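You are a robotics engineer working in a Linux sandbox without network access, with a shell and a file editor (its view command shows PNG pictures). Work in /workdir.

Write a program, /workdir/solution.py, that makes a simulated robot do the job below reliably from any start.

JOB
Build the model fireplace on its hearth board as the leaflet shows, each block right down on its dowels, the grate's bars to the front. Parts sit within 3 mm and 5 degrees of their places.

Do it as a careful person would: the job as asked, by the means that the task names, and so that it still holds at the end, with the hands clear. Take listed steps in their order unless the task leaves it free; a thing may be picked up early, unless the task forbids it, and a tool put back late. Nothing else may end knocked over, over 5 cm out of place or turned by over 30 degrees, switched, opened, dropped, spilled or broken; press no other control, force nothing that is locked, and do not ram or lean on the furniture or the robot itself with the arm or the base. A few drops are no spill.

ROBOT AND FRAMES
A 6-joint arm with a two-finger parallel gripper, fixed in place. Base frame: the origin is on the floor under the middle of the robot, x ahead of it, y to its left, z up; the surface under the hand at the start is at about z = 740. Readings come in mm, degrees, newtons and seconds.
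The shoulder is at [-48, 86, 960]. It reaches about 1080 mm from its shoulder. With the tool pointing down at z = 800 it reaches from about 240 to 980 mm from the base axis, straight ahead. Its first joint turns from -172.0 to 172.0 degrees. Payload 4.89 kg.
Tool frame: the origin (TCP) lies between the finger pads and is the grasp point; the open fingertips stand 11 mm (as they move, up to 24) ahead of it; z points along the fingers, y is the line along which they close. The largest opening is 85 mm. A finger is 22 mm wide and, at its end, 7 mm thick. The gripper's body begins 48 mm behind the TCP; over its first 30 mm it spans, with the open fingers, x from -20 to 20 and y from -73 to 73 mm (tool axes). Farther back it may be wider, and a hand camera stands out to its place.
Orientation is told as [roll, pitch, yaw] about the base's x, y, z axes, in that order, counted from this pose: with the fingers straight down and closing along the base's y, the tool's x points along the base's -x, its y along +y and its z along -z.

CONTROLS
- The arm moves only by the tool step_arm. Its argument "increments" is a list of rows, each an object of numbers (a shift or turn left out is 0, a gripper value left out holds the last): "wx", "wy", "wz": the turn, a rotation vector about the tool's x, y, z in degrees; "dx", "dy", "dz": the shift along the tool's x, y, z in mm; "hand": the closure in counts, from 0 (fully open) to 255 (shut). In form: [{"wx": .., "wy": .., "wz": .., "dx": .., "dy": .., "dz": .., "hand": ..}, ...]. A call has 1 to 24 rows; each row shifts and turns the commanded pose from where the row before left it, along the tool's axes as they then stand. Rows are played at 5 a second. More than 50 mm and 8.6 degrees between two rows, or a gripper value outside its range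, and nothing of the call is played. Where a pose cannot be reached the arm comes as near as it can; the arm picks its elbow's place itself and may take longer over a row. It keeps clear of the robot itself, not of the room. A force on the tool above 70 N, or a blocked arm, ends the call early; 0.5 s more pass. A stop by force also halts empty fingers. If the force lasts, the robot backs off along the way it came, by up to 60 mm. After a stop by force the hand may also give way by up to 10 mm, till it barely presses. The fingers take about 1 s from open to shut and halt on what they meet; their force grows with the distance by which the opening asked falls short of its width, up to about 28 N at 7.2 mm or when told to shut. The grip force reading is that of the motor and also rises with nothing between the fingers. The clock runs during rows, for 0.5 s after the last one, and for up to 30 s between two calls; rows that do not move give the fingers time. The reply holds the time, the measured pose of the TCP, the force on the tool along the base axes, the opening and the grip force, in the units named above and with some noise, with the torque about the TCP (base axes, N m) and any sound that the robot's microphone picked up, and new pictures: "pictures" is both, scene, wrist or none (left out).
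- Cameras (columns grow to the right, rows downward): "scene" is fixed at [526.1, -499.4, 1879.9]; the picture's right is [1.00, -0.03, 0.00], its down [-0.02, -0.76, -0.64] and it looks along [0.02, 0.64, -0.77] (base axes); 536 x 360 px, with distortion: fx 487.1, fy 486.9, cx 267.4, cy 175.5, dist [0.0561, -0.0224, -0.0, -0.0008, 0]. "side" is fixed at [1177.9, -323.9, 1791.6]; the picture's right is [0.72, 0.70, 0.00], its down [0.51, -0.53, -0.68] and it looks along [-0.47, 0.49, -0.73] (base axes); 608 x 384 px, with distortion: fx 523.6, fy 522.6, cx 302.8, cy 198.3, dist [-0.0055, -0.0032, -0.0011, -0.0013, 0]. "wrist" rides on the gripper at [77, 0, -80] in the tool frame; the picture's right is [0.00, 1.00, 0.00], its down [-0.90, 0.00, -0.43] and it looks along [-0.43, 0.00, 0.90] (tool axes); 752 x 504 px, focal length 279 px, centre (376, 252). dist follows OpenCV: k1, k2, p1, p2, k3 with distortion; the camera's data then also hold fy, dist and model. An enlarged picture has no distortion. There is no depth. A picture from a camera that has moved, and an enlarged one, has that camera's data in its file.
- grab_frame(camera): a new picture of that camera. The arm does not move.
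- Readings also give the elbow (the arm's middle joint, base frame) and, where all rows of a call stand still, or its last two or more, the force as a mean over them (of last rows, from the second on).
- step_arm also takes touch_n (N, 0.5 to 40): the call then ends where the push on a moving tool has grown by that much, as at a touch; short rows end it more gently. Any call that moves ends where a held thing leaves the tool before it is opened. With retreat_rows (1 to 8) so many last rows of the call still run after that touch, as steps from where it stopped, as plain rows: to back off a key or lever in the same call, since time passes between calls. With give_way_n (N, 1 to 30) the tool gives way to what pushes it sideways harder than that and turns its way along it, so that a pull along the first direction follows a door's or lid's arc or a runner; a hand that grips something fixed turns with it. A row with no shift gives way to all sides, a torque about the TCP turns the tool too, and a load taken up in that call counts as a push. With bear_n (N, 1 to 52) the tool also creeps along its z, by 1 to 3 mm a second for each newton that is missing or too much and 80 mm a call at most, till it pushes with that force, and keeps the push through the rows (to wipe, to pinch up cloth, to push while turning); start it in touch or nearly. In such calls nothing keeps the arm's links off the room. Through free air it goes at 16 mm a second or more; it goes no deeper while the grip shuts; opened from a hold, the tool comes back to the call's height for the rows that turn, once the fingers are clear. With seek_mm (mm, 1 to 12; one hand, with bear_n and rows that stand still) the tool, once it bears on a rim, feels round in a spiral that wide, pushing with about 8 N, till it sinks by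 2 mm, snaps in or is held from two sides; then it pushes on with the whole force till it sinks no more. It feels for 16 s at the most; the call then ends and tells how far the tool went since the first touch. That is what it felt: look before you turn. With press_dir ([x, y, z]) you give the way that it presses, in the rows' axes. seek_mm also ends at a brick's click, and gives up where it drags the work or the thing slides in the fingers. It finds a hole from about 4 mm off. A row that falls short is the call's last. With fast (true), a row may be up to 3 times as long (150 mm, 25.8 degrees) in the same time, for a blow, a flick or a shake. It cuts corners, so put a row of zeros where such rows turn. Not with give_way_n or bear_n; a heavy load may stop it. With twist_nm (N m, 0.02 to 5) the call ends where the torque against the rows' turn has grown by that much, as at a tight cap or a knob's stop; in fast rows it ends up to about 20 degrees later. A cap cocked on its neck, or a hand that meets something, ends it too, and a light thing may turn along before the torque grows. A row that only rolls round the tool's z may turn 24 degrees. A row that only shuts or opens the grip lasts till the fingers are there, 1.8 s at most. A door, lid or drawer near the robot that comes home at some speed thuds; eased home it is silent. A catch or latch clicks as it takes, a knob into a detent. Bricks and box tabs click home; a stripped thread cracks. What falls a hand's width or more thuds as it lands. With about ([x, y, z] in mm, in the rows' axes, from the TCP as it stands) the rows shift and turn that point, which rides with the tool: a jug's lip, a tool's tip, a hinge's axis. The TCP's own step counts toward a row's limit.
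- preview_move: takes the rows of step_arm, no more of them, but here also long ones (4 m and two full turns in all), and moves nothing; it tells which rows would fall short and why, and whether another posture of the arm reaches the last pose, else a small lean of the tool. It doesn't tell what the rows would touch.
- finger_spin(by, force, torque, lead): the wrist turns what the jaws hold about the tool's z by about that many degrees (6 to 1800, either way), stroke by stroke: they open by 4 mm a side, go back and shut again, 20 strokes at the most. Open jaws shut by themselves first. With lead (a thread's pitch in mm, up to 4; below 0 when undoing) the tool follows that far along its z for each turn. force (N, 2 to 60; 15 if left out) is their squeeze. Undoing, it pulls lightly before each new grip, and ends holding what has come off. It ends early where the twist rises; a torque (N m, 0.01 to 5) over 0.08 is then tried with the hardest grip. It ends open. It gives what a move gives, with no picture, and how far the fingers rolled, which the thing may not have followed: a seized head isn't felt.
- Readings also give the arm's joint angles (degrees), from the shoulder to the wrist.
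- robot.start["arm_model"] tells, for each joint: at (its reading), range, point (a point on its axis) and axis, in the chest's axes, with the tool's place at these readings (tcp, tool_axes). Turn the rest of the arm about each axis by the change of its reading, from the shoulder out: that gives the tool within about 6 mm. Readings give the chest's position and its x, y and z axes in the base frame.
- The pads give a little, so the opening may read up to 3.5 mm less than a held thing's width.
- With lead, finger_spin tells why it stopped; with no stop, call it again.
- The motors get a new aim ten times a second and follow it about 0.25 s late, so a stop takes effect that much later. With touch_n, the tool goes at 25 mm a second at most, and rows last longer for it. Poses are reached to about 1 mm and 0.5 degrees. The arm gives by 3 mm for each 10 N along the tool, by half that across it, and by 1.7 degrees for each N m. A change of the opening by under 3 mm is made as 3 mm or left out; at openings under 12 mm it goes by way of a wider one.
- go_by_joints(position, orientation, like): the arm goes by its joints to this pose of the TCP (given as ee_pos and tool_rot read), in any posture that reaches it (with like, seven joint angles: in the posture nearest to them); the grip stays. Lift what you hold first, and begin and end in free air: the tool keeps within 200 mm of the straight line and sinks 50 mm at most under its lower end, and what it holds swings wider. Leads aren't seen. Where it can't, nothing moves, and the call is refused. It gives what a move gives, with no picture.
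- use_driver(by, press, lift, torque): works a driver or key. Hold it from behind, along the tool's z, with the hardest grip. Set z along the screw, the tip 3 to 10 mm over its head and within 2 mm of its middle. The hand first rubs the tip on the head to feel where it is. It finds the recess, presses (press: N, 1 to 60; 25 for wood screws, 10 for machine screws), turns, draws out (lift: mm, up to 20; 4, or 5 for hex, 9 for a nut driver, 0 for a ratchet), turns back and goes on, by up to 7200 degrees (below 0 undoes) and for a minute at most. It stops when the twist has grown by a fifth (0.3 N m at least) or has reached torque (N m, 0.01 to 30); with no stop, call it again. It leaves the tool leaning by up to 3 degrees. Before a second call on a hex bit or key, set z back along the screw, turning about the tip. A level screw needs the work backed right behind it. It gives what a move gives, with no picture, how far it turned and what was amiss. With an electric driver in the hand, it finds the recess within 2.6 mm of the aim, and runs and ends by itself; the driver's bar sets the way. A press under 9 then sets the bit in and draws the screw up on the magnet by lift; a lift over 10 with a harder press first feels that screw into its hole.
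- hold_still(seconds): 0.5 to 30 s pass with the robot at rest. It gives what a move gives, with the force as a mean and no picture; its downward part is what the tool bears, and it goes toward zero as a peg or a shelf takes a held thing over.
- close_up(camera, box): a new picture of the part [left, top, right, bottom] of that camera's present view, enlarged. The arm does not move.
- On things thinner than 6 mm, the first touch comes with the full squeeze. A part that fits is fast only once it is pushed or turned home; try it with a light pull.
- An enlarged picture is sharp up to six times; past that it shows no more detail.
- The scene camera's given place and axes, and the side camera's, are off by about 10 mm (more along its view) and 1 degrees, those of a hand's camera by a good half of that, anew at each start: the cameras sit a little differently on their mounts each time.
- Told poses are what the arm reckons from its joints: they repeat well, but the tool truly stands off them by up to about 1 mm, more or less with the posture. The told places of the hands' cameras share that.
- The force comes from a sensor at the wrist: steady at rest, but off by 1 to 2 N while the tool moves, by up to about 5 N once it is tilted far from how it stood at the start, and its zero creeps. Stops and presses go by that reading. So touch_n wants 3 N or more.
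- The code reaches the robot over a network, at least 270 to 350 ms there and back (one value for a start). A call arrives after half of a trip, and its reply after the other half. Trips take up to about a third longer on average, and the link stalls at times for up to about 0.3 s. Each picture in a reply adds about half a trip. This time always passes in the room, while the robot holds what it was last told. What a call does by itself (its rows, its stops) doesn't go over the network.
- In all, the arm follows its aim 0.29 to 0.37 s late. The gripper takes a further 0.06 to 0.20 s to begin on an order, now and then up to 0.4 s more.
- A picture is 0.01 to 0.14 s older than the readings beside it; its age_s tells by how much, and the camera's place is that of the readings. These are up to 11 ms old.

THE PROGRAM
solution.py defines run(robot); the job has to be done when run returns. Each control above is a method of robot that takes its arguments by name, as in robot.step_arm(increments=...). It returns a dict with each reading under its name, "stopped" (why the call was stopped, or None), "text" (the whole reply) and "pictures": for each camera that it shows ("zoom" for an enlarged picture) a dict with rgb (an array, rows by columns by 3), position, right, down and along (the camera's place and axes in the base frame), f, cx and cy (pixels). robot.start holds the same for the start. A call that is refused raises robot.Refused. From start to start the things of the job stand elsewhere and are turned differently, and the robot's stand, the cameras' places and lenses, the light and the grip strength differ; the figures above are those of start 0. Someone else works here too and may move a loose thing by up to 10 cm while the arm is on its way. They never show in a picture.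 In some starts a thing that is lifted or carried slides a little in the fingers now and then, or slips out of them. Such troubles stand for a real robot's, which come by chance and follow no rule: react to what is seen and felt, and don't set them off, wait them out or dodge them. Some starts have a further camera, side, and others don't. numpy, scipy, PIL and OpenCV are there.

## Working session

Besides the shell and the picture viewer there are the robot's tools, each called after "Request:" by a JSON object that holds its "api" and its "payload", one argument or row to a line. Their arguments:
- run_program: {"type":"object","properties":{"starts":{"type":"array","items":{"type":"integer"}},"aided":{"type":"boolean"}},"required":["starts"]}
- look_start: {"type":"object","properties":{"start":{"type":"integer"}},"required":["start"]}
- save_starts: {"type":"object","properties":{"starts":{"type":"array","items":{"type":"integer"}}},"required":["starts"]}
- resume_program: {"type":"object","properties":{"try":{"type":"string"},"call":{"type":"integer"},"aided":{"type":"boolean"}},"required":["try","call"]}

Start 0 reads:
time_s: 0.0
ee_pos: [305.0, 520.6, 1066.5]
tool_rot: [0.0, 0.0, 0.1]
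force: [0.0, 0.0, 0.0]
torque: [0.0, 0.0, 0.0]
width: 85.3
grip_force: 0.0
joint angles: [51.3, 10.0, 0.0, 90.3, 100.3, 90.0, 51.3]
elbow: [100.9, 62.0, 1379.0]
chest position: [0.1, 0.1, 959.9]
chest axes: [[1.0, 0.0002, 0.0], [-0.0002, 1.0, 0.0], [0.0, 0.0, 1.0]]
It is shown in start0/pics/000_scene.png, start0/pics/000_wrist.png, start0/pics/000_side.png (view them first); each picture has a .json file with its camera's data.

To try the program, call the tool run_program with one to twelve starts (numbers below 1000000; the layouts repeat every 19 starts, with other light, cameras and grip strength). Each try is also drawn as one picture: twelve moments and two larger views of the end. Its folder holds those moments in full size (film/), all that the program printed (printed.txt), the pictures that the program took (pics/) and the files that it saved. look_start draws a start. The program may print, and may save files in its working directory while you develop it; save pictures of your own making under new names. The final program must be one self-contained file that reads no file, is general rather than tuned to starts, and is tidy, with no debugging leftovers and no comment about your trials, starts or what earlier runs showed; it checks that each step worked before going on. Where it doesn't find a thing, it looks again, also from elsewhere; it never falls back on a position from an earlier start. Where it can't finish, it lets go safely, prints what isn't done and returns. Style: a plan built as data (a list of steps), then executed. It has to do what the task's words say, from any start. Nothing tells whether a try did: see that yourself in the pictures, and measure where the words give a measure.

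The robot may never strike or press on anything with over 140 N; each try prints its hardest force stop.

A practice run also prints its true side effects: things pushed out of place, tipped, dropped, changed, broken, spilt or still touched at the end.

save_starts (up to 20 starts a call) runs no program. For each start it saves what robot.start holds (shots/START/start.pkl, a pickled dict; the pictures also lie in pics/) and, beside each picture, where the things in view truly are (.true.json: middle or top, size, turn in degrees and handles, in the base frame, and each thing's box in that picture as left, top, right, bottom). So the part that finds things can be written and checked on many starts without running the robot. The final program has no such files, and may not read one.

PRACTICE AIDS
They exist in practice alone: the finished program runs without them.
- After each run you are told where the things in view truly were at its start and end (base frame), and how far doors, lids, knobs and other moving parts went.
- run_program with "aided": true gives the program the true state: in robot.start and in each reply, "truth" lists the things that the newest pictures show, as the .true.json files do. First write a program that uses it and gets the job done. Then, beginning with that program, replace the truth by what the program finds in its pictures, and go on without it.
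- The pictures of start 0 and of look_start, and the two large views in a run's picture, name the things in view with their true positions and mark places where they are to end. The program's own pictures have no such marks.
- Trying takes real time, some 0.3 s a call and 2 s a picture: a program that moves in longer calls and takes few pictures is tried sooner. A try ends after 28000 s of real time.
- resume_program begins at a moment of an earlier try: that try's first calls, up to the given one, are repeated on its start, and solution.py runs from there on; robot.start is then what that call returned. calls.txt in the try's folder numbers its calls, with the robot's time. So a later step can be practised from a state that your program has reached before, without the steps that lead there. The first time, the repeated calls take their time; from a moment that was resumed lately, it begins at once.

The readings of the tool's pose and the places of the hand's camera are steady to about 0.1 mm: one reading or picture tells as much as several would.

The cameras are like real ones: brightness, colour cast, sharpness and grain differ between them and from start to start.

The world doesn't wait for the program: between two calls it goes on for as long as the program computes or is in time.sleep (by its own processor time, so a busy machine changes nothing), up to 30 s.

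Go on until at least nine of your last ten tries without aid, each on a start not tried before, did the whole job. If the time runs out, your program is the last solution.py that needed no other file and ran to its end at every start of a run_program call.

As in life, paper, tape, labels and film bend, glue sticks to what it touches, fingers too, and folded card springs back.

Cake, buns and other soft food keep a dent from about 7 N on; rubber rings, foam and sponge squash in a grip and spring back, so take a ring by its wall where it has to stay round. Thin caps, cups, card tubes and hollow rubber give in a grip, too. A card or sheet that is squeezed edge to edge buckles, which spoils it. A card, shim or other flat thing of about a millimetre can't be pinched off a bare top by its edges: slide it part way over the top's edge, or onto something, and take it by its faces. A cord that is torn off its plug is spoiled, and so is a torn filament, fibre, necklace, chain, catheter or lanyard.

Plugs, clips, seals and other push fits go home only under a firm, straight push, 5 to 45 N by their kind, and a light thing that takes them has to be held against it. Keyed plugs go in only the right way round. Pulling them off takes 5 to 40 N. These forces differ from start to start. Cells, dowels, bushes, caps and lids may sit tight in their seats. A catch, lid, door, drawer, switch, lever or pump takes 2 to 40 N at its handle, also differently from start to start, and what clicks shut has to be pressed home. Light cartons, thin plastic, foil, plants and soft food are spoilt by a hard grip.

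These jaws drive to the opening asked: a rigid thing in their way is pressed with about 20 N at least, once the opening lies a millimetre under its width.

```bash
cd /workdir; ls -laR . | head -50; cat start0/pics/*.json
```

```text
.:
total 16
drwxr-xr-x  4 agent agent 4096 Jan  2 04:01 .
drwxr-xr-x 22 root  root  4096 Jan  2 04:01 ..
drwxr-xr-x  2 agent agent 4096 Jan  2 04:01 pics
drwxr-xr-x  3 agent agent 4096 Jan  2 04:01 start0

./pics:
total 8
drwxr-xr-x 2 agent agent 4096 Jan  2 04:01 .
drwxr-xr-x 4 agent agent 4096 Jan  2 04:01 ..

./start0:
total 12
drwxr-xr-x 3 agent agent 4096 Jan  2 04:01 .
drwxr-xr-x 4 agent agent 4096 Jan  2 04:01 ..
drwxr-xr-x 2 agent agent 4096 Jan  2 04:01 pics

./start0/pics:
total 1280
drwxr-xr-x 2 agent agent   4096 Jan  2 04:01 .
drwxr-xr-x 3 agent agent   4096 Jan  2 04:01 ..
-rw-r--r-- 1 agent agent    273 Jan  1  1970 000_scene.json
-rw-r--r-- 1 agent agent 312351 Jan  1  1970 000_scene.png
-rw-r--r-- 1 agent agent    277 Jan  1  1970 000_side.json
-rw-r--r-- 1 agent agent 373359 Jan  1  1970 000_side.png
-rw-r--r-- 1 agent agent    195 Jan  1  1970 000_wrist.json
-rw-r--r-- 1 agent agent 595970 Jan  1  1970 000_wrist.png
{"position": [526.1, -499.4, 1879.9], "right": [0.9995, -0.0318, 0.0], "down": [-0.0244, -0.7647, -0.6439], "along": [0.0205, 0.6435, -0.7651], "f": 487.1, "cx": 267.4, "cy": 175.5, "fy": 486.9, "dist": [0.0561, -0.0224, -0.0, -0.0008, 0], "model": "radial", "age_s": 0.04}{"position": [1177.9, -323.9, 1791.6], "right": [0.7172, 0.6969, 0.0], "down": [0.5106, -0.5255, -0.6806], "along": [-0.4743, 0.4881, -0.7327], "f": 523.6, "cx": 302.8, "cy": 198.3, "fy": 522.6, "dist": [-0.0055, -0.0032, -0.0011, -0.0013, 0], "model": "radial", "age_s": 0.04}{"position": [229.1, 520.3, 1147.6], "right": [-0.0006, 1.0, -0.0012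], "down": [0.9023, 0.0011, 0.4312], "along": [0.4312, -0.0008, -0.9023], "f": 279.0, "cx": 376.0, "cy": 252.0, "age_s": 0.023}
```

View /workdir/start0/pics/000_scene.png

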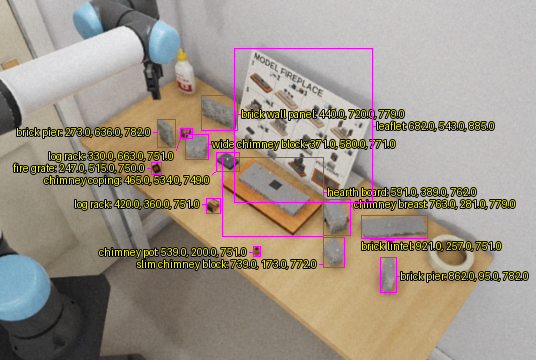

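View /workdir/start0/pics/000_wrist.png

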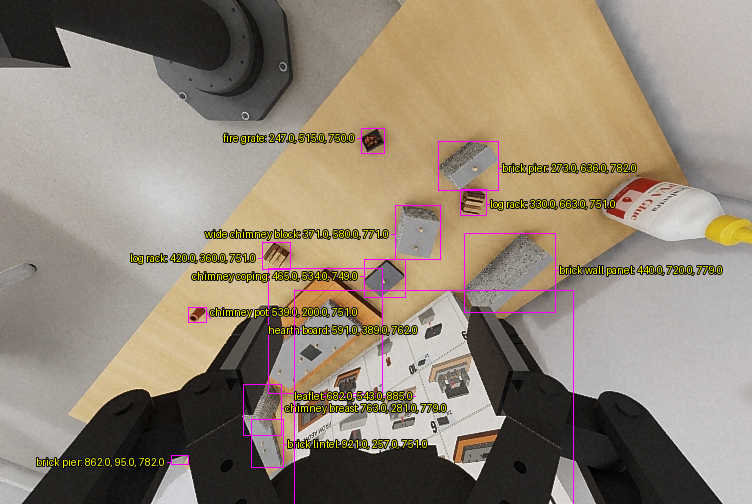

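View /workdir/start0/pics/000_side.png

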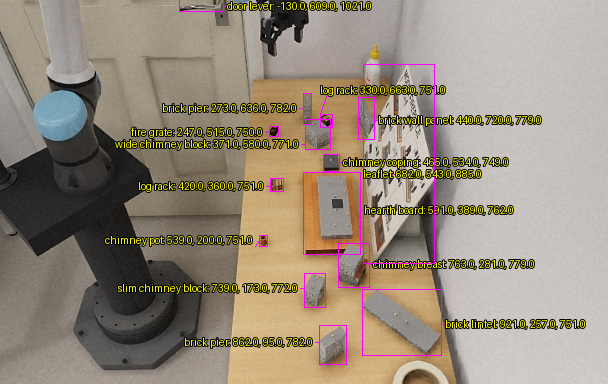

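Request:
{"api": "save_starts", "payload": {
  "starts": [0,1,2,3,4,5,6,7,8,9,10,11,12,13,14,15,16,17,18]
}}

```text
shots/0: start.pkl, pics/000_scene.true.json, pics/000_wrist.true.json, pics/000_side.true.json
shots/1: start.pkl, pics/000_scene.true.json, pics/000_wrist.true.json, pics/000_side.true.json
shots/2: start.pkl, pics/000_scene.true.json, pics/000_wrist.true.json, pics/000_side.true.json
shots/3: start.pkl, pics/000_scene.true.json, pics/000_wrist.true.json, pics/000_side.true.json
shots/4: start.pkl, pics/000_scene.true.json, pics/000_wrist.true.json, pics/000_side.true.json
shots/5: start.pkl, pics/000_scene.true.json, pics/000_wrist.true.json, pics/000_side.true.json
shots/6: start.pkl, pics/000_scene.true.json, pics/000_wrist.true.json, pics/000_side.true.json
shots/7: start.pkl, pics/000_scene.true.json, pics/000_wrist.true.json, pics/000_side.true.json
shots/8: start.pkl, pics/000_scene.true.json, pics/000_wrist.true.json, pics/000_side.true.json
shots/9: start.pkl, pics/000_scene.true.json, pics/000_wrist.true.json, pics/000_side.true.json
shots/10: start.pkl, pics/000_scene.true.json, pics/000_wrist.true.json, pics/000_side.true.json
shots/11: start.pkl, pics/000_scene.true.json, pics/000_wrist.true.json, pics/000_side.true.json
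shots/12: start.pkl, pics/000_scene.true.json, pics/000_wrist.true.json, pics/000_side.true.json
shots/13: start.pkl, pics/000_scene.true.json, pics/000_wrist.true.json, pics/000_side.true.json
shots/14: start.pkl, pics/000_scene.true.json, pics/000_wrist.true.json, pics/000_side.true.json
shots/15: start.pkl, pics/000_scene.true.json, pics/000_wrist.true.json, pics/000_side.true.json
shots/16: start.pkl, pics/000_scene.true.json, pics/000_wrist.true.json, pics/000_side.true.json
shots/17: start.pkl, pics/000_scene.true.json, pics/000_wrist.true.json, pics/000_side.true.json
shots/18: start.pkl, pics/000_scene.true.json, pics/000_wrist.true.json, pics/000_side.true.json
```

```bash
cd /workdir; nproc; free -g; python3 -c "import sys,numpy,scipy,cv2,PIL;print(sys.version,numpy.__version__,scipy.__version__,cv2.__version__,PIL.__version__)"; pip list 2>/dev/null | head -60; which gcc g++
```

```text
2
               total        used        free      shared  buff/cache   available
Mem:               3           0           3           0           0           3
Swap:              0           0           0
3.13.15 (main, Aug  5 2026, 12:25:43) [GCC 15.3.0] 2.3.5 1.16.1 4.12.0 12.3.0which: no gcc in (/usr/local/sbin:/usr/local/bin:/usr/sbin:/usr/bin:/sbin:/bin)
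which: no g++ in (/usr/local/sbin:/usr/local/bin:/usr/sbin:/usr/bin:/sbin:/bin)
```

```bash
cd /workdir; ls shots/0 shots/0/pics; cat shots/0/pics/000_scene.true.json; echo; python3 -c "
import pickle
s=pickle.load(open('shots/0/start.pkl','rb'))
for k,v in s.items():
    if k=='pictures':
        for c,p in v.items(): print(c,{a:(b.shape if hasattr(b,'shape') else b) for a,b in p.items()})
    else: print(k,repr(v))
"
```

```text
shots/0:
pics
start.pkl

shots/0/pics:
000_scene.json
000_scene.png
000_scene.true.json
000_side.json
000_side.png
000_side.true.json
000_wrist.json
000_wrist.png
000_wrist.true.json
{"time_s": 0.0, "things": [{"name": "hearth board", "centre": [591.0, 389.0, 762.0], "size": [270.0, 135.0, 44.0], "yaw": -44.0, "tilt": 0, "foot_top_z": [740.0, 784.0], "box": [222, 157, 323, 236]}, {"name": "log rack", "centre": [330.0, 663.0, 751.0], "size": [30.0, 25.0, 22.0], "yaw": 171.0, "tilt": 0, "foot_top_z": [740.0, 762.0], "box": [180, 128, 192, 138]}, {"name": "brick pier", "centre": [273.0, 636.0, 782.0], "size": [20.0, 53.0, 84.0], "yaw": 40.0, "tilt": 0, "foot_top_z": [740.0, 824.0], "box": [157, 119, 175, 147]}, {"name": "log rack", "centre": [420.0, 360.0, 751.0], "size": [30.0, 25.0, 22.0], "yaw": -128.0, "tilt": 0, "foot_top_z": [740.0, 762.0], "box": [206, 198, 220, 213]}, {"name": "brick pier", "centre": [862.0, 95.0, 782.0], "size": [20.0, 53.0, 84.0], "yaw": 170.0, "tilt": 0, "foot_top_z": [740.0, 824.0], "box": [380, 257, 396, 292]}, {"name": "fire grate", "centre": [247.0, 515.0, 750.0], "size": [26.0, 20.0, 21.0], "yaw": -63.0, "tilt": 0, "foot_top_z": [740.0, 761.0], "box": [151, 162, 161, 174]}, {"name": "chimney breast", "centre": [763.0, 281.0, 779.0], "size": [56.0, 52.0, 78.0], "yaw": 107.0, "tilt": 0, "foot_top_z": [740.0, 817.0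], "box": [323, 199, 350, 235]}, {"name": "brick wall panel", "centre": [440.0, 720.0, 779.0], "size": [131.0, 14.0, 78.0], "yaw": -37.0, "tilt": 0, "foot_top_z": [740.0, 817.0], "box": [201, 95, 237, 130]}, {"name": "brick lintel", "centre": [921.0, 257.0, 751.0], "size": [172.0, 53.0, 22.0], "yaw": 1.0, "tilt": 0, "foot_top_z": [740.0, 762.0], "box": [361, 215, 427, 238]}, {"name": "wide chimney block", "centre": [371.0, 580.0, 771.0], "size": [56.0, 48.0, 63.0], "yaw": 170.0, "tilt": 0, "foot_top_z": [740.0, 803.0], "box": [185, 134, 208, 159]}, {"name": "slim chimney block", "centre": [739.0, 173.0, 772.0], "size": [46.0, 32.0, 63.0], "yaw": -69.0, "tilt": 0, "foot_top_z": [740.0, 803.0], "box": [323, 237, 344, 267]}, {"name": "chimney coping", "centre": [465.0, 534.0, 749.0], "size": [56.0, 42.0, 19.0], "yaw": -44.0, "tilt": 0, "foot_top_z": [740.0, 759.0], "box": [216, 152, 239, 171]}, {"name": "chimney pot", "centre": [539.0, 200.0, 751.0], "size": [17.0, 17.0, 23.0], "yaw": 52.0, "tilt": 0, "foot_top_z": [740.0, 763.0], "box": [253, 246, 260, 256]}, {"name": "leaflet", "centre": [682.0, 543.0, 885.0], "size": [420.0, 136.0, 290.0], "yaw": -47.0, "tilt": 0, "foot_top_z": [740.0, 1030.0], "box": [234, 48, 372, 202]}, {"name": "door lever", "centre": [-130.0, 609.0, 1021.0], "handles": [[-96.0, 532.0, 1022.0]], "moves": "turns", "axis": [0.71, -0.71, 0.0], "pivot": [-88.0, 622.0, 1020.0], "now": -0.0, "shut_open": [0.0, 40.0]}]}
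stopped None
text 'time_s: 0.0\nee_pos: [305.0, 520.6, 1066.5]\ntool_rot: [0.0, 0.0, 0.1]\nforce: [0.0, 0.0, 0.0]\ntorque: [0.0, 0.0, 0.0]\nwidth: 85.3\ngrip_force: 0.0\njoint angles: [51.3, 10.0, 0.0, 90.3, 100.3, 90.0, 51.3]\nelbow: [100.9, 62.0, 1379.0]\nchest position: [0.1, 0.1, 959.9]\nchest axes: [[1.0, 0.0002, 0.0], [-0.0002, 1.0, 0.0], [0.0, 0.0, 1.0]]'
time_s 0.0
ee_pos [305.0, 520.6, 1066.5]
tool_rot [0.0, 0.0, 0.1]
force [0.0, 0.0, 0.0]
torque [0.0, 0.0, 0.0]
width 85.3
grip_force 0.0
joint angles [51.3, 10.0, 0.0, 90.3, 100.3, 90.0, 51.3]
elbow [100.9, 62.0, 1379.0]
chest position [0.1, 0.1, 959.9]
chest axes [[1.0, 0.0002, 0.0], [-0.0002, 1.0, 0.0], [0.0, 0.0, 1.0]]
scene {'position': (3,), 'right': (3,), 'down': (3,), 'along': (3,), 'f': 487.1, 'cx': 267.4, 'cy': 175.5, 'fy': 486.9, 'dist': (5,), 'model': 'radial', 'age_s': 0.04, 'rgb': (360, 536, 3)}
wrist {'position': (3,), 'right': (3,), 'down': (3,), 'along': (3,), 'f': 279.0, 'cx': 376.0, 'cy': 252.0, 'age_s': 0.023, 'rgb': (504, 752, 3)}
side {'position': (3,), 'right': (3,), 'down': (3,), 'along': (3,), 'f': 523.6, 'cx': 302.8, 'cy': 198.3, 'fy': 522.6, 'dist': (5,), 'model': 'radial', 'age_s': 0.04, 'rgb': (384, 608, 3)}
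arm_model {'at': [51.34, 10.01, 0.0, 90.28, 100.32, 90.03, 51.29], 'range': [[-170.0, 170.0], [-95.0, 112.0], [0.0, 0.0], [2.0, 164.0], [-66.0, 273.0], [-170.0, 170.0], [-175.0, 175.0]], 'point': [[60.0, 0.0, 0.0], [-47.8, 86.2, 0.0], [-47.8, 86.2, 0.0], [100.7, 62.1, 418.5], [341.6, 363.2, 348.5], [242.5, 442.6, 348.5], [305.0, 520.7, 248.5]], 'axis': [[0.0, 0.0, 1.0], [-0.7809, 0.6247, 0.0], [0.0, 0.0, 0.0], [-0.7809, 0.6247, 0.0], [0.7809, -0.6247, 0.0], [-0.6247, -0.7809, -0.0003], [0.0007, -0.0001, -1.0]], 'slides': [False, False, False, False, False, False, False], 'tcp': [305.1, 520.7, 106.4], 'tool_axes': [[-1.0, -0.0008, -0.0007], [-0.0008, 1.0, -0.0001], [0.0007, -0.0001, -1.0]]}
```

Request:
{"api": "look_start", "payload": {
  "start": 1
}}

```text
time_s: 0.0
ee_pos: [450.8, -94.9, 1038.7]
tool_rot: [-0.1, -0.1, 0.0]
force: [0.0, 0.0, 0.0]
torque: [0.0, 0.0, 0.0]
width: 85.2
grip_force: 0.0
joint angles: [-33.1, -13.9, 0.0, 117.5, 103.7, 90.0, -33.1]
elbow: [-22.0, 61.9, 1372.9]
chest position: [0.0, -0.1, 959.9]
chest axes: [[1.0, 0.0002, 0.0], [-0.0002, 1.0, 0.0], [0.0, 0.0, 1.0]]
pictures: runs/002_start1/pics/000_scene.png, runs/002_start1/pics/000_wrist.png, runs/002_start1/pics/000_side.png
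```

```bash
cd /workdir; mkdir -p tmp; python3 -c "
import cv2,numpy as np
for part,rng in enumerate([range(0,6),range(6,12),range(12,19)]):
    ims=[]
    for i in rng:
        im=cv2.imread(f'shots/{i}/pics/000_scene.png'); 
        im=cv2.resize(im,(536,360)); cv2.putText(im,str(i),(5,25),0,0.9,(0,0,255),2); ims.append(im)
    while len(ims)%3: ims.append(np.zeros_like(ims[0]))
    cv2.imwrite(f'tmp/m{part}.png',np.vstack([np.hstack(ims[j:j+3]) for j in range(0,len(ims),3)]))
"
python3 -c "
import json,pickle
for i in range(19):
    T={}
    s=pickle.load(open(f'shots/{i}/start.pkl','rb'))
    print('==',i,s['ee_pos'],s['tool_rot'],s['chest position'],s['joint angles'],list(s['pictures']), s['pictures']['scene']['position'],s['pictures']['scene']['rgb'].shape, s['pictures']['wrist']['f'])
    for t in json.load(open(f'shots/{i}/pics/000_scene.true.json'))['things']:
        if 'size' in t: print('   ',t['name'],t['centre'],t['size'],t['yaw'],t['tilt'])
" | head -120
```

```text
== 0 [305.0, 520.6, 1066.5] [0.0, 0.0, 0.1] [0.1, 0.1, 959.9] [51.3, 10.0, 0.0, 90.3, 100.3, 90.0, 51.3] ['scene', 'wrist', 'side'] [ 526.1 -499.4 1879.9] (360, 536, 3) 279.0
    hearth board [591.0, 389.0, 762.0] [270.0, 135.0, 44.0] -44.0 0
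    log rack [330.0, 663.0, 751.0] [30.0, 25.0, 22.0] 171.0 0
    brick pier [273.0, 636.0, 782.0] [20.0, 53.0, 84.0] 40.0 0
    log rack [420.0, 360.0, 751.0] [30.0, 25.0, 22.0] -128.0 0
    brick pier [862.0, 95.0, 782.0] [20.0, 53.0, 84.0] 170.0 0
    fire grate [247.0, 515.0, 750.0] [26.0, 20.0, 21.0] -63.0 0
    chimney breast [763.0, 281.0, 779.0] [56.0, 52.0, 78.0] 107.0 0
    brick wall panel [440.0, 720.0, 779.0] [131.0, 14.0, 78.0] -37.0 0
    brick lintel [921.0, 257.0, 751.0] [172.0, 53.0, 22.0] 1.0 0
    wide chimney block [371.0, 580.0, 771.0] [56.0, 48.0, 63.0] 170.0 0
    slim chimney block [739.0, 173.0, 772.0] [46.0, 32.0, 63.0] -69.0 0
    chimney coping [465.0, 534.0, 749.0] [56.0, 42.0, 19.0] -44.0 0
    chimney pot [539.0, 200.0, 751.0] [17.0, 17.0, 23.0] 52.0 0
    leaflet [682.0, 543.0, 885.0] [420.0, 136.0, 290.0] -47.0 0
== 1 [450.8, -94.9, 1038.7] [-0.1, -0.1, 0.0] [0.0, -0.1, 959.9] [-33.1, -13.9, 0.0, 117.5, 103.7, 90.0, -33.1] ['scene', 'wrist', 'side'] [ 886.9 -780.9 1805.9] (360, 536, 3) 279.0
    hearth board [628.0, 223.0, 762.0] [270.0, 135.0, 44.0] -42.0 0
    log rack [467.0, 344.0, 751.0] [30.0, 25.0, 22.0] -130.0 0
    brick pier [488.0, 128.0, 782.0] [20.0, 53.0, 84.0] 67.0 0
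    log rack [570.0, 121.0, 751.0] [30.0, 25.0, 22.0] -163.0 0
    brick pier [689.0, 18.0, 782.0] [20.0, 53.0, 84.0] 170.0 0
    fire grate [465.0, 410.0, 750.0] [26.0, 20.0, 21.0] -65.0 0
    chimney breast [741.0, -41.0, 779.0] [56.0, 52.0, 78.0] 165.0 0
    brick wall panel [584.0, 527.0, 779.0] [131.0, 14.0, 78.0] -42.0 0
    brick lintel [965.0, 27.0, 751.0] [172.0, 53.0, 22.0] -17.0 0
    wide chimney block [409.0, 276.0, 771.0] [56.0, 48.0, 63.0] -169.0 0
    slim chimney block [876.0, -45.0, 772.0] [46.0, 32.0, 63.0] -89.0 0
    chimney coping [398.0, 382.0, 749.0] [56.0, 42.0, 19.0] -118.0 0
    chimney pot [663.0, -102.0, 751.0] [17.0, 17.0, 23.0] 36.0 0
== 2 [420.0, 428.4, 1095.0] [0.0, 0.1, 0.0] [-0.1, -0.1, 959.9] [36.1, 7.3, 0.0, 89.2, 96.5, 90.0, 36.1] ['scene', 'wrist', 'side'] [ 785.9 -873.2 1676.1] (360, 536, 3) 279.0
    hearth board [590.0, 239.0, 762.0] [270.0, 135.0, 44.0] -44.0 0
    log rack [558.0, 101.0, 751.0] [30.0, 25.0, 22.0] -21.0 0
    brick pier [385.0, 256.0, 782.0] [20.0, 53.0, 84.0] -54.0 0
    log rack [674.0, -92.0, 751.0] [30.0, 25.0, 22.0] -131.0 0
    brick pier [808.0, -203.0, 782.0] [20.0, 53.0, 84.0] 59.0 0
    fire grate [300.0, 360.0, 750.0] [26.0, 20.0, 21.0] -50.0 0
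    chimney breast [704.0, -8.0, 779.0] [56.0, 52.0, 78.0] -122.0 0
    brick wall panel [463.0, 546.0, 779.0] [131.0, 14.0, 78.0] -46.0 0
    brick lintel [940.0, 70.0, 751.0] [172.0, 53.0, 22.0] -169.0 0
    wide chimney block [364.0, 490.0, 771.0] [56.0, 48.0, 63.0] 125.0 0
    slim chimney block [800.0, 9.0, 772.0] [46.0, 32.0, 63.0] 21.0 0
    chimney coping [224.0, 412.0, 749.0] [56.0, 42.0, 19.0] 133.0 0
    chimney pot [752.0, -111.0, 751.0] [17.0, 17.0, 23.0] 114.0 0
    leaflet [737.0, 357.0, 885.0] [420.0, 136.0, 290.0] -47.0 0
    glue bottle [360.0, 714.0, 827.0] [66.0, 42.0, 175.0] -35.0 0
== 3 [628.4, 87.9, 991.9] [0.0, 0.0, 0.0] [0.1, 0.0, 960.0] [-4.7, 12.7, 0.0, 98.3, 111.0, 90.0, -4.7] ['scene', 'wrist', 'side'] [ 547.7 -854.2 1607.1] (360, 536, 3) 279.0
    hearth board [691.0, 308.0, 762.0] [270.0, 135.0, 44.0] 113.0 0
    log rack [443.0, 697.0, 751.0] [30.0, 25.0, 22.0] -51.0 0
    brick pier [437.0, 559.0, 782.0] [20.0, 53.0, 84.0] 161.0 0
    log rack [899.0, 122.0, 751.0] [30.0, 25.0, 22.0] 18.0 0
    brick pier [890.0, 42.0, 782.0] [20.0, 53.0, 84.0] -170.0 0
    fire grate [476.0, 501.0, 750.0] [26.0, 20.0, 21.0] 171.0 0
    chimney breast [762.0, 80.0, 779.0] [56.0, 52.0, 78.0] -134.0 0
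    brick wall panel [590.0, 650.0, 779.0] [131.0, 14.0, 78.0] -35.0 0
    brick lintel [1086.0, 211.0, 751.0] [172.0, 53.0, 22.0] -43.0 0
    wide chimney block [586.0, 510.0, 771.0] [56.0, 48.0, 63.0] -21.0 0
    slim chimney block [950.0, 190.0, 772.0] [46.0, 32.0, 63.0] -134.0 0
    chimney coping [376.0, 602.0, 749.0] [56.0, 42.0, 19.0] 166.0 0
    chimney pot [1042.0, 165.0, 751.0] [17.0, 17.0, 23.0] -98.0 0
== 4 [638.2, 72.0, 1023.6] [0.0, 0.1, -0.1] [-0.1, 0.1, 959.9] [-6.2, 12.4, 0.0, 93.9, 106.1, 90.0, -6.2] ['scene', 'wrist', 'side'] [1102.5 -140.2 1535.4] (360, 536, 3) 279.0
    hearth board [564.0, 302.0, 762.0] [270.0, 135.0, 44.0] -55.0 0
    log rack [509.0, 117.0, 751.0] [30.0, 25.0, 22.0] -132.0 0
    brick pier [274.0, 417.0, 782.0] [20.0, 53.0, 84.0] 27.0 0
    log rack [556.0, 59.0, 751.0] [30.0, 25.0, 22.0] 128.0 0
    brick pier [797.0, -10.0, 782.0] [20.0, 53.0, 84.0] 143.0 0
    fire grate [320.0, 461.0, 750.0] [26.0, 20.0, 21.0] -110.0 0
    chimney breast [393.0, 266.0, 779.0] [56.0, 52.0, 78.0] -177.0 0
    brick wall panel [436.0, 620.0, 779.0] [131.0, 14.0, 78.0] -21.0 0
    brick lintel [814.0, 142.0, 751.0] [172.0, 53.0, 22.0] -44.0 0
    wide chimney block [389.0, 512.0, 771.0] [56.0, 48.0, 63.0] 172.0 0
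    slim chimney block [744.0, 88.0, 772.0] [46.0, 32.0, 63.0] -107.0 0
    chimney coping [328.0, 370.0, 749.0] [56.0, 42.0, 19.0] 53.0 0
    chimney pot [873.0, 220.0, 751.0] [17.0, 17.0, 23.0] 102.0 0
    leaflet [713.0, 452.0, 885.0] [420.0, 136.0, 290.0] -43.0 0
== 5 [513.4, 300.0, 1005.7] [0.1, 0.0, 0.1] [0.1, -0.0, 960.0] [19.2, 7.8, 0.0, 102.1, 110.0, 89.9, 19.1] ['scene', 'wrist', 'side'] [ 725.  -361.3 1659.2] (360, 536, 3) 279.0
    hearth board [580.0, 247.0, 762.0] [270.0, 135.0, 44.0] -54.0 0
    log rack [297.0, 565.0, 751.0] [30.0, 25.0, 22.0] 7.0 0
    brick pier [454.0, 167.0, 782.0] [20.0, 53.0, 84.0] 144.0 0
    log rack [542.0, 89.0, 751.0] [30.0, 25.0, 22.0] -121.0 0
    brick pier [666.0, 59.0, 782.0] [20.0, 53.0, 84.0] 3.0 0
    fire grate [357.0, 304.0, 750.0] [26.0, 20.0, 21.0] -54.0 0
    chimney breast [860.0, -68.0, 779.0] [56.0, 52.0, 78.0] 66.0 0
    brick wall panel [427.0, 577.0, 779.0] [131.0, 14.0, 78.0] -30.0 0
    brick lintel [926.0, 137.0, 751.0] [172.0, 53.0, 22.0] -34.0 0
    wide chimney block [380.0, 478.0, 771.0] [56.0, 48.0, 63.0] 135.0 0
    slim chimney block [727.0, -31.0, 772.0] [46.0, 32.0, 63.0] -1.0 0
    chimney coping [274.0, 460.0, 749.0] [56.0, 42.0, 19.0] -153.0 0
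    chimney pot [787.0, -114.0, 751.0] [17.0, 17.0, 23.0] 70.0 0
    leaflet [682.0, 403.0, 885.0] [420.0, 136.0, 290.0] -44.0 0
== 6 [568.7, -49.8, 1077.2] [0.0, 0.0, 0.0] [0.2, 0.1, 960.0] [-20.8, 0.9, 0.0, 98.7, 99.7, 90.0, -20.8] ['scene', 'wrist', 'side'] [ 920.9 -879.2 1586.7] (360, 536, 3) 279.0
    hearth board [520.0, 302.0, 762.0] [270.0, 135.0, 44.0] -43.0 0
    log rack [401.0, 512.0, 751.0] [30.0, 25.0, 22.0] 67.0 0
    brick pier [286.0, 326.0, 782.0] [20.0, 53.0, 84.0] -105.0 0
    log rack [390.0, 244.0, 751.0] [30.0, 25.0, 22.0] 150.0 0
    brick pier [472.0, 144.0, 782.0] [20.0, 53.0, 84.0] -39.0 0
    fire grate [347.0, 381.0, 750.0] [26.0, 20.0, 21.0] -84.0 0
    chimney breast [661.0, 132.0, 779.0] [56.0, 52.0, 78.0] -47.0 0
    brick wall panel [430.0, 640.0, 779.0] [131.0, 14.0, 78.0] -73.0 0
    brick lintel [743.0, -102.0, 751.0] [172.0, 53.0, 22.0] -86.0 0
    wide chimney block [305.0, 463.0, 771.0] [56.0, 48.0, 63.0] 67.0 0
    slim chimney block [836.0, 7.0, 772.0] [46.0, 32.0, 63.0] -139.0 0
    chimney coping [178.0, 455.0, 749.0] [56.0, 42.0, 19.0] 6.0 0
    chimney pot [533.0, 47.0, 751.0] [17.0, 17.0, 23.0] 59.0 0
== 7 [561.6, -235.9, 1006.0] [0.0, 0.0, 0.0] [-0.1, -0.1, 959.9] [-39.2, 9.3, 0.0, 100.3, 109.6, 90.0, -39.2] ['scene', 'wrist', 'side'] [ 969.5 -475.2 1534.2] (360, 536, 3) 279.0
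    hearth board [755.0, 382.0, 762.0] [270.0, 135.0, 44.0] -48.0 0
    log rack [734.0, 221.0, 751.0] [30.0, 25.0, 22.0] -107.0 0
    brick pier [477.0, 680.0, 782.0] [20.0, 53.0, 84.0] 144.0 0
    log rack [639.0, 224.0, 751.0] [30.0, 25.0, 22.0] -153.0 0
    brick pier [882.0, 142.0, 782.0] [20.0, 53.0, 84.0] -169.0 0
    fire grate [418.0, 492.0, 750.0] [26.0, 20.0, 21.0] -77.0 0
    chimney breast [769.0, 150.0, 779.0] [56.0, 52.0, 78.0] 47.0 0
    brick wall panel [631.0, 689.0, 779.0] [131.0, 14.0, 78.0] -18.0 0
    brick lintel [1063.0, 196.0, 751.0] [172.0, 53.0, 22.0] 41.0 0
    wide chimney block [532.0, 566.0, 771.0] [56.0, 48.0, 63.0] -96.0 0
    slim chimney block [943.0, 48.0, 772.0] [46.0, 32.0, 63.0] 37.0 0
    chimney coping [376.0, 698.0, 749.0] [56.0, 42.0, 19.0] -103.0 0
    chimney pot [1082.0, 5.0, 751.0] [17.0, 17.0, 23.0] 140.0 0
== 8 [540.7, 147.5, 1027.9] [0.2, 0.0, 0.0] [0.0, 0.1, 960.0] [1.5, 1.3, 0.0, 105.7, 107.0, 89.8, 1.5] ['scene', 'wrist', 'side'] [ 620.5 -592.7 1405.4] (360, 536, 3) 279.0
    hearth board [648.0, 234.0, 762.0] [270.0, 135.0, 44.0] -63.0 0
    log rack [300.0, 530.0, 751.0] [30.0, 25.0, 22.0] 123.0 0Exception ignored on flushing sys.stdout:
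BrokenPipeError: [Errno 32] Broken pipe
```

View /workdir/tmp/m0.png

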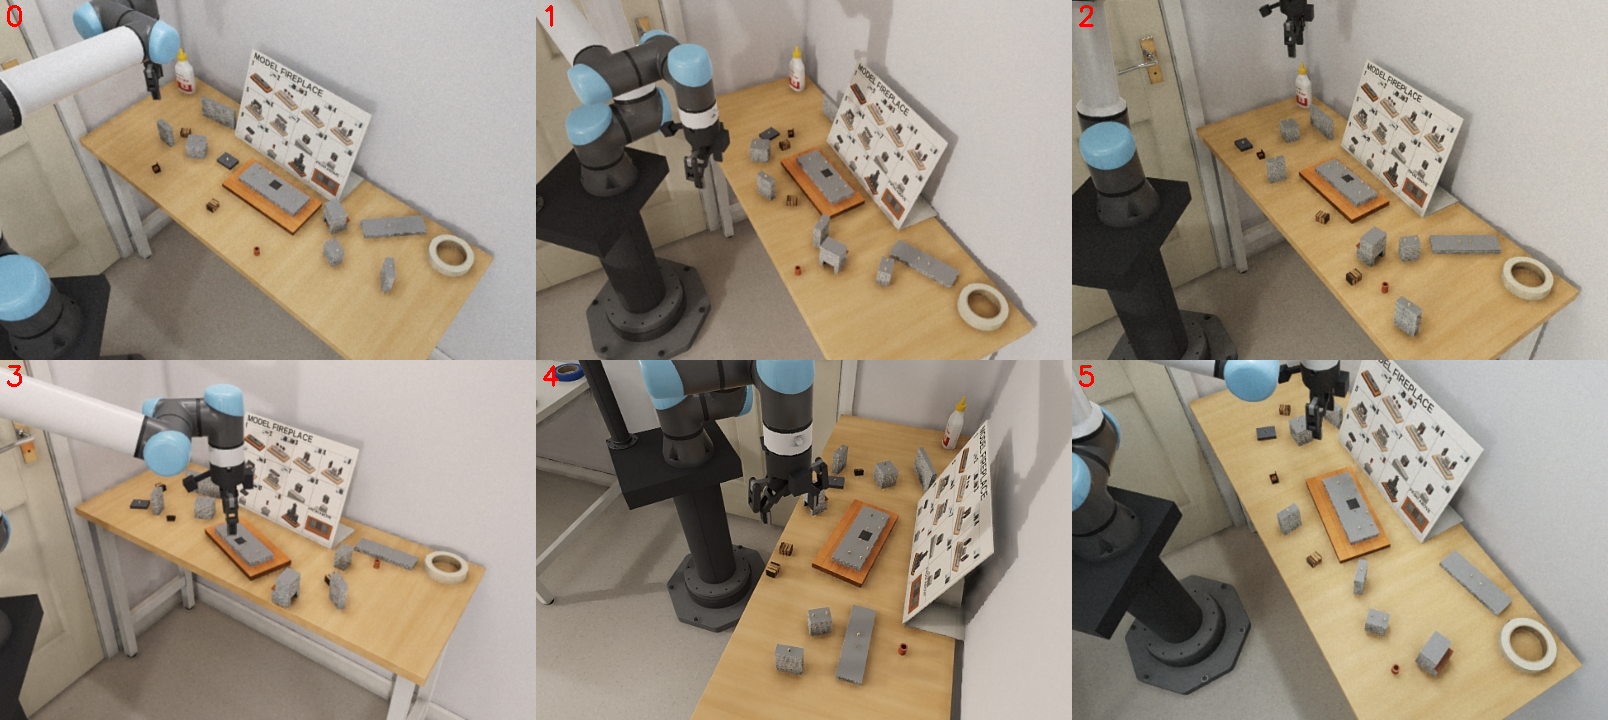

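View /workdir/runs/002_start1/pics/000_wrist.png

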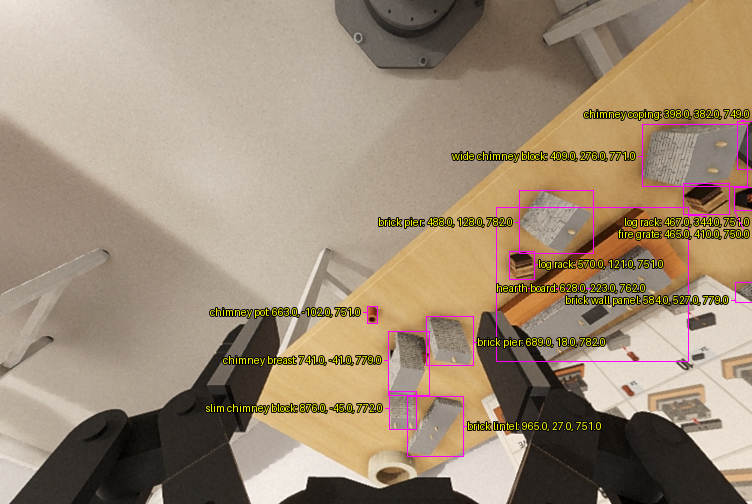

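View /workdir/tmp/m1.png

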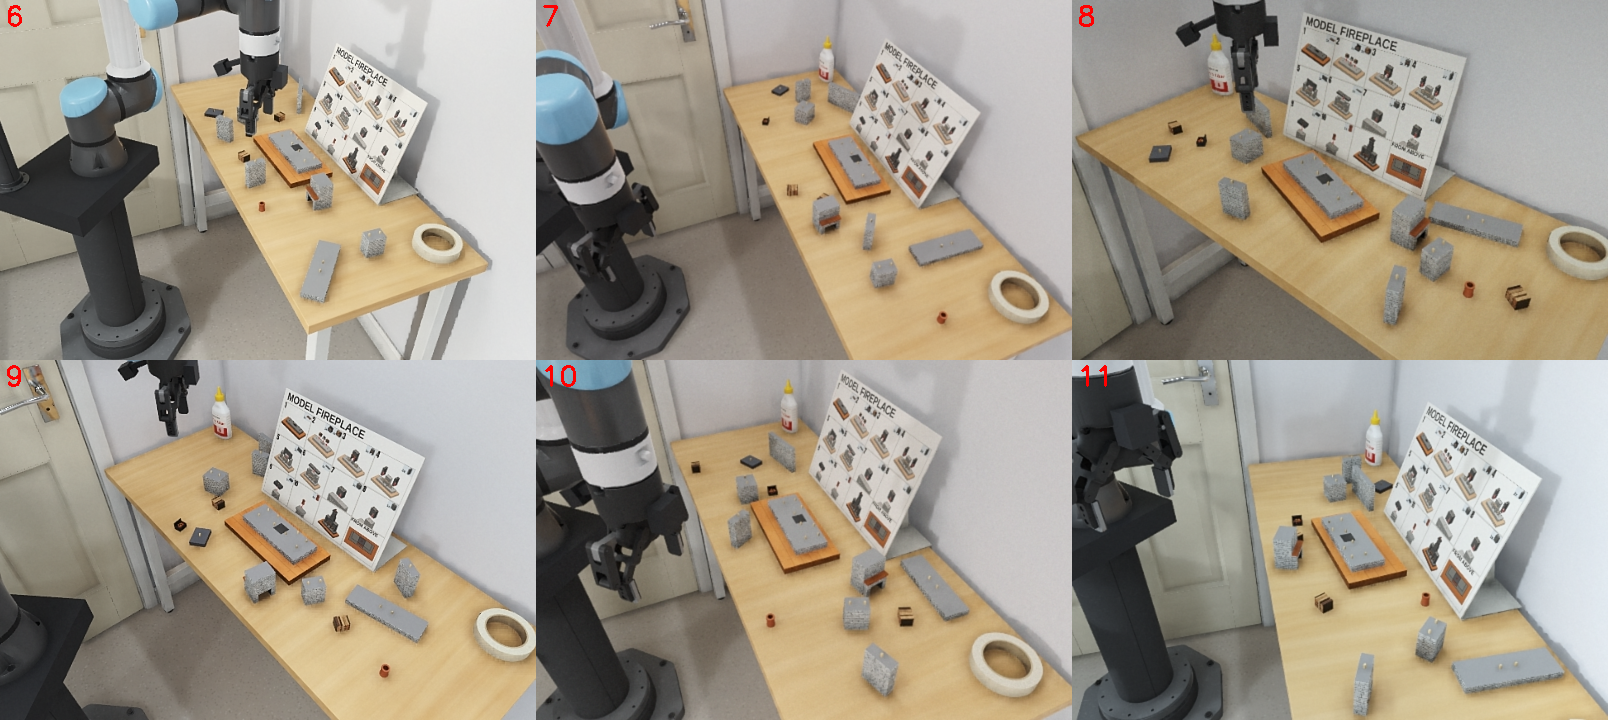

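View /workdir/tmp/m2.png

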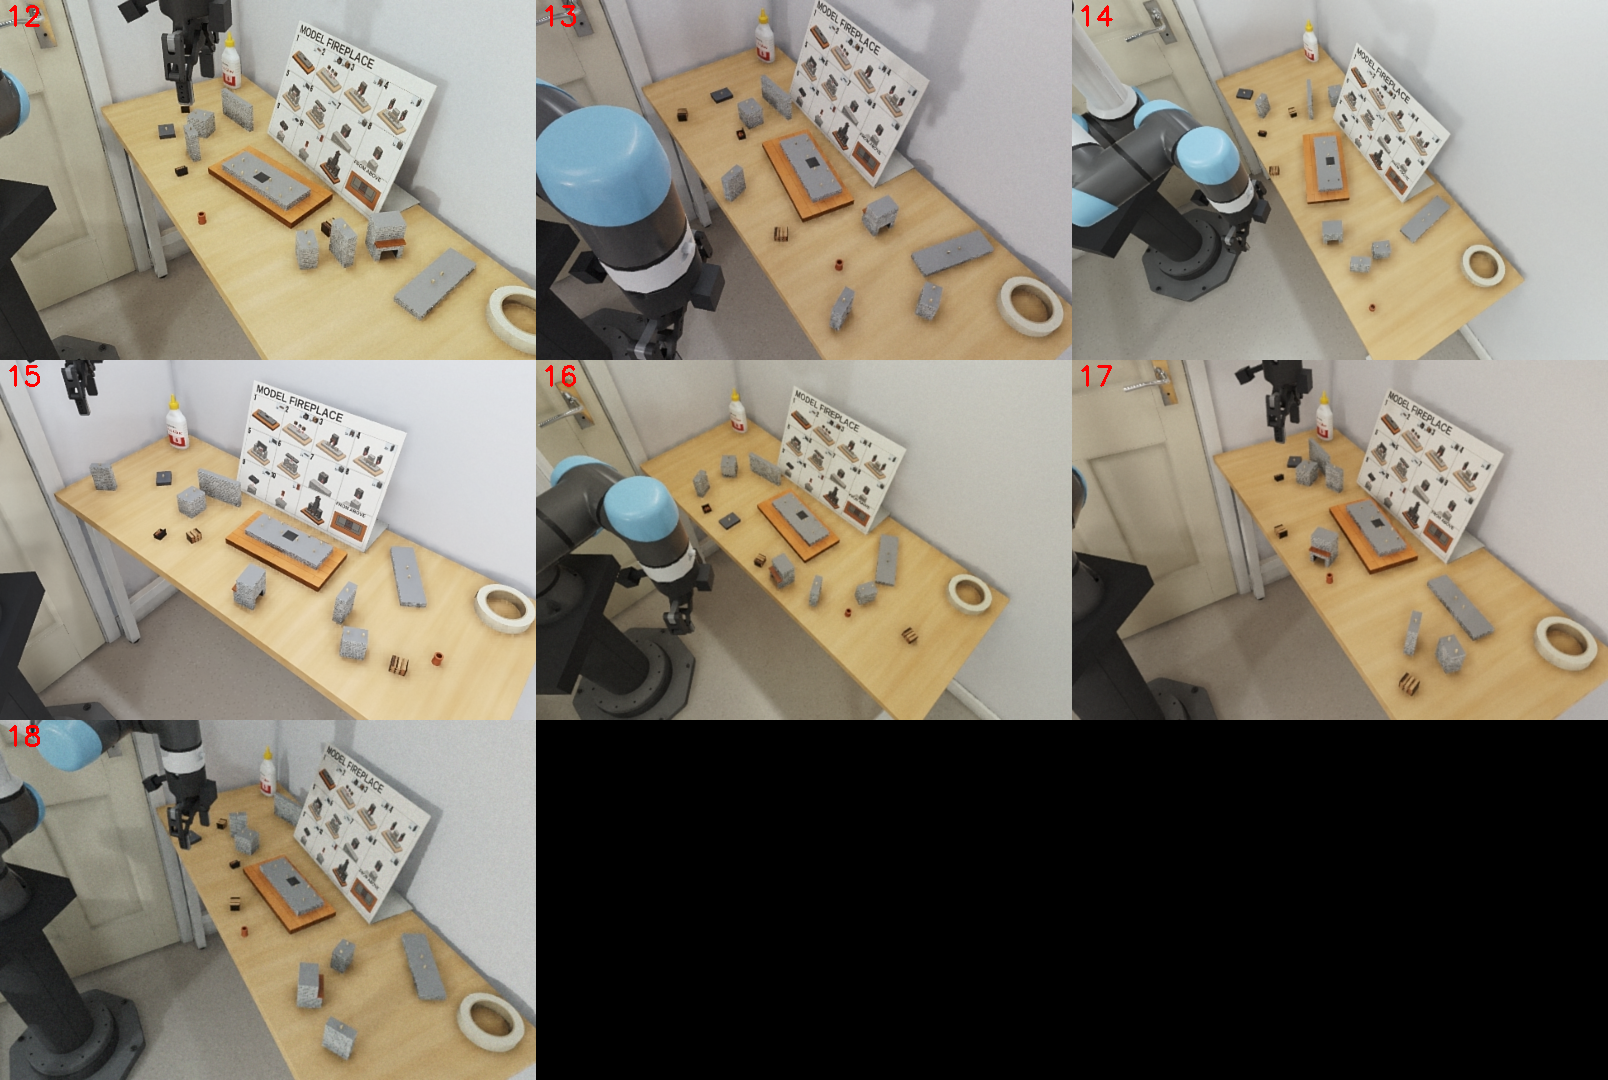

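```bash
cd /workdir; cat > tmp/lay.py <<'E'
import json,pickle,glob,numpy as np,cv2
def things(i):
    T={}
    for f in glob.glob(f'shots/{i}/pics/*.true.json'):
        for t in json.load(open(f))['things']:
            if 'size' in t: T[(t['name'],tuple(t['centre']))]=t
    return list(T.values())
if __name__=='__main__':
    ims=[]
    for i in range(19):
        s=pickle.load(open(f'shots/{i}/start.pkl','rb'))
        T=things(i)
        im=np.full((330,400,3),255,np.uint8)
        P=lambda x,y:(int(x*0.3+10),int(270-y*0.3))
        cv2.circle(im,P(0,0),5,(0,0,0),-1); cv2.circle(im,P(60,0),int(920*.3),(200,200,200),1)
        for t in T:
            c=t['centre'];a=np.radians(t['yaw']);R=np.array([[np.cos(a),-np.sin(a)],[np.sin(a),np.cos(a)]])
            pts=[P(*(np.array(c[:2])+R@np.array([u*t['size'][0]/2,v*t['size'][1]/2]))) for u,v in[(-1,-1),(1,-1),(1,1),(-1,1)]]
            cv2.polylines(im,[np.array(pts)],True,(0,0,200) if t['name'] in('leaflet','hearth board') else (0,100,0),1)
        cv2.putText(im,str(i),(5,20),0,0.7,(0,0,0),2)
        cv2.drawMarker(im,P(*s['ee_pos'][:2]),(255,0,0))
        ims.append(im)
        far=max((np.hypot(t['centre'][0]-60,t['centre'][1]),t['name']) for t in T)
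        print(i,len(T),s['chest position'],list(s['pictures']),s['ee_pos'],s['tool_rot'],[ (t['name'][:4],t['centre'][:2],t['yaw']) for t in T if t['name'] in('leaflet','hearth board')],far[1],round(far[0]), s['pictures']['wrist']['f'],s['pictures']['wrist']['rgb'].shape, set(t['name'] for t in T if t['tilt']), set(t['foot_top_z'][0] for t in T))
    ims.append(np.zeros_like(im))
    cv2.imwrite('tmp/lay.png',np.vstack([np.hstack(ims[j:j+5]) for j in range(0,20,5)]))
E
python3 tmp/lay.py
```

```text
0 14 [0.1, 0.1, 959.9] ['scene', 'wrist', 'side'] [305.0, 520.6, 1066.5] [0.0, 0.0, 0.1] [('hear', [591.0, 389.0], -44.0), ('leaf', [682.0, 543.0], -47.0)] brick lintel 899 279.0 (504, 752, 3) set() {740.0}
1 13 [0.0, -0.1, 959.9] ['scene', 'wrist', 'side'] [450.8, -94.9, 1038.7] [-0.1, -0.1, 0.0] [('hear', [628.0, 223.0], -42.0)] brick lintel 905 279.0 (504, 752, 3) set() {740.0}
2 15 [-0.1, -0.1, 959.9] ['scene', 'wrist', 'side'] [420.0, 428.4, 1095.0] [0.0, 0.1, 0.0] [('hear', [590.0, 239.0], -44.0), ('leaf', [737.0, 357.0], -47.0)] brick lintel 883 279.0 (504, 752, 3) set() {740.0}
3 13 [0.1, 0.0, 960.0] ['scene', 'wrist', 'side'] [628.4, 87.9, 991.9] [0.0, 0.0, 0.0] [('hear', [691.0, 308.0], 113.0)] brick lintel 1047 279.0 (504, 752, 3) set() {740.0}
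4 14 [-0.1, 0.1, 959.9] ['scene', 'wrist', 'side'] [638.2, 72.0, 1023.6] [0.0, 0.1, -0.1] [('hear', [564.0, 302.0], -55.0), ('leaf', [713.0, 452.0], -43.0)] chimney pot 842 279.0 (504, 752, 3) set() {740.0}
5 14 [0.1, -0.0, 960.0] ['scene', 'wrist', 'side'] [513.4, 300.0, 1005.7] [0.1, 0.0, 0.1] [('hear', [580.0, 247.0], -54.0), ('leaf', [682.0, 403.0], -44.0)] brick lintel 877 279.0 (504, 752, 3) set() {740.0}
6 13 [0.2, 0.1, 960.0] ['scene', 'wrist', 'side'] [568.7, -49.8, 1077.2] [0.0, 0.0, 0.0] [('hear', [520.0, 302.0], -43.0)] slim chimney block 776 279.0 (504, 752, 3) set() {740.0}
7 13 [-0.1, -0.1, 959.9] ['scene', 'wrist', 'side'] [561.6, -235.9, 1006.0] [0.0, 0.0, 0.0] [('hear', [755.0, 382.0], -48.0)] chimney pot 1022 279.0 (504, 752, 3) set() {740.0}
8 14 [0.0, 0.1, 960.0] ['scene', 'wrist', 'side'] [540.7, 147.5, 1027.9] [0.2, 0.0, 0.0] [('hear', [648.0, 234.0], -63.0), ('leaf', [770.0, 388.0], -45.0)] log rack 907 279.0 (504, 752, 3) set() {740.0}
9 14 [-0.2, -0.0, 960.0] ['scene', 'wrist', 'side'] [344.9, 392.5, 1087.1] [0.0, 0.0, 0.0] [('hear', [548.0, 393.0], -46.0), ('leaf', [687.0, 503.0], -43.0)] brick wall panel 870 279.0 (504, 752, 3) set() {740.0}
10 13 [-0.0, 0.1, 960.0] ['scene', 'wrist', 'side'] [552.6, -149.0, 1018.9] [0.0, 0.0, 0.0] [('hear', [552.0, 299.0], -47.0)] brick lintel 875 279.0 (504, 752, 3) set() {740.0}
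11 13 [0.0, -0.1, 960.0] ['scene', 'wrist', 'side'] [584.9, -226.6, 1089.2] [0.0, 0.0, 0.1] [('hear', [620.0, 259.0], 141.0)] brick lintel 956 279.0 (504, 752, 3) set() {740.0}
12 13 [0.1, -0.0, 960.0] ['scene', 'wrist', 'side'] [539.8, 82.1, 1096.6] [0.0, 0.0, 0.0] [('hear', [593.0, 303.0], 148.0)] brick lintel 894 279.0 (504, 752, 3) set() {740.0}
13 13 [-0.0, -0.1, 959.9] ['scene', 'wrist', 'side'] [571.7, -105.3, 1059.6] [0.0, 0.0, 0.0] [('hear', [619.0, 415.0], -55.0)] brick lintel 950 279.0 (504, 752, 3) set() {740.0}
14 13 [-0.1, -0.0, 960.0] ['scene', 'wrist', 'side'] [614.0, -120.1, 1011.5] [0.0, 0.0, 0.0] [('hear', [668.0, 230.0], -69.0)] brick lintel 968 279.0 (504, 752, 3) set() {740.0}
15 13 [0.0, -0.1, 959.9] ['scene', 'wrist', 'side'] [296.2, 372.5, 1068.0] [0.0, -0.1, 0.1] [('hear', [713.0, 203.0], -41.0)] brick lintel 928 279.0 (504, 752, 3) set() {740.0}
16 13 [0.0, -0.1, 959.9] ['scene', 'wrist', 'side'] [482.6, -121.6, 1011.8] [-0.1, 0.0, 0.1] [('hear', [672.0, 294.0], -53.0)] log rack 913 279.0 (504, 752, 3) set() {740.0}
17 14 [0.2, -0.0, 960.2] ['scene', 'wrist', 'side'] [450.4, 341.0, 1079.1] [0.0, 0.0, 0.0] [('hear', [629.0, 431.0], -53.0), ('leaf', [734.0, 565.0], -45.0)] leaflet 879 279.0 (504, 752, 3) set() {740.0}
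18 14 [0.1, -0.1, 960.0] ['scene', 'wrist', 'side'] [533.6, 169.9, 999.3] [0.0, 0.0, 0.0] [('hear', [696.0, 319.0], -43.0), ('leaf', [830.0, 475.0], -46.0)] brick lintel 1015 279.0 (504, 752, 3) set() {740.0}
```

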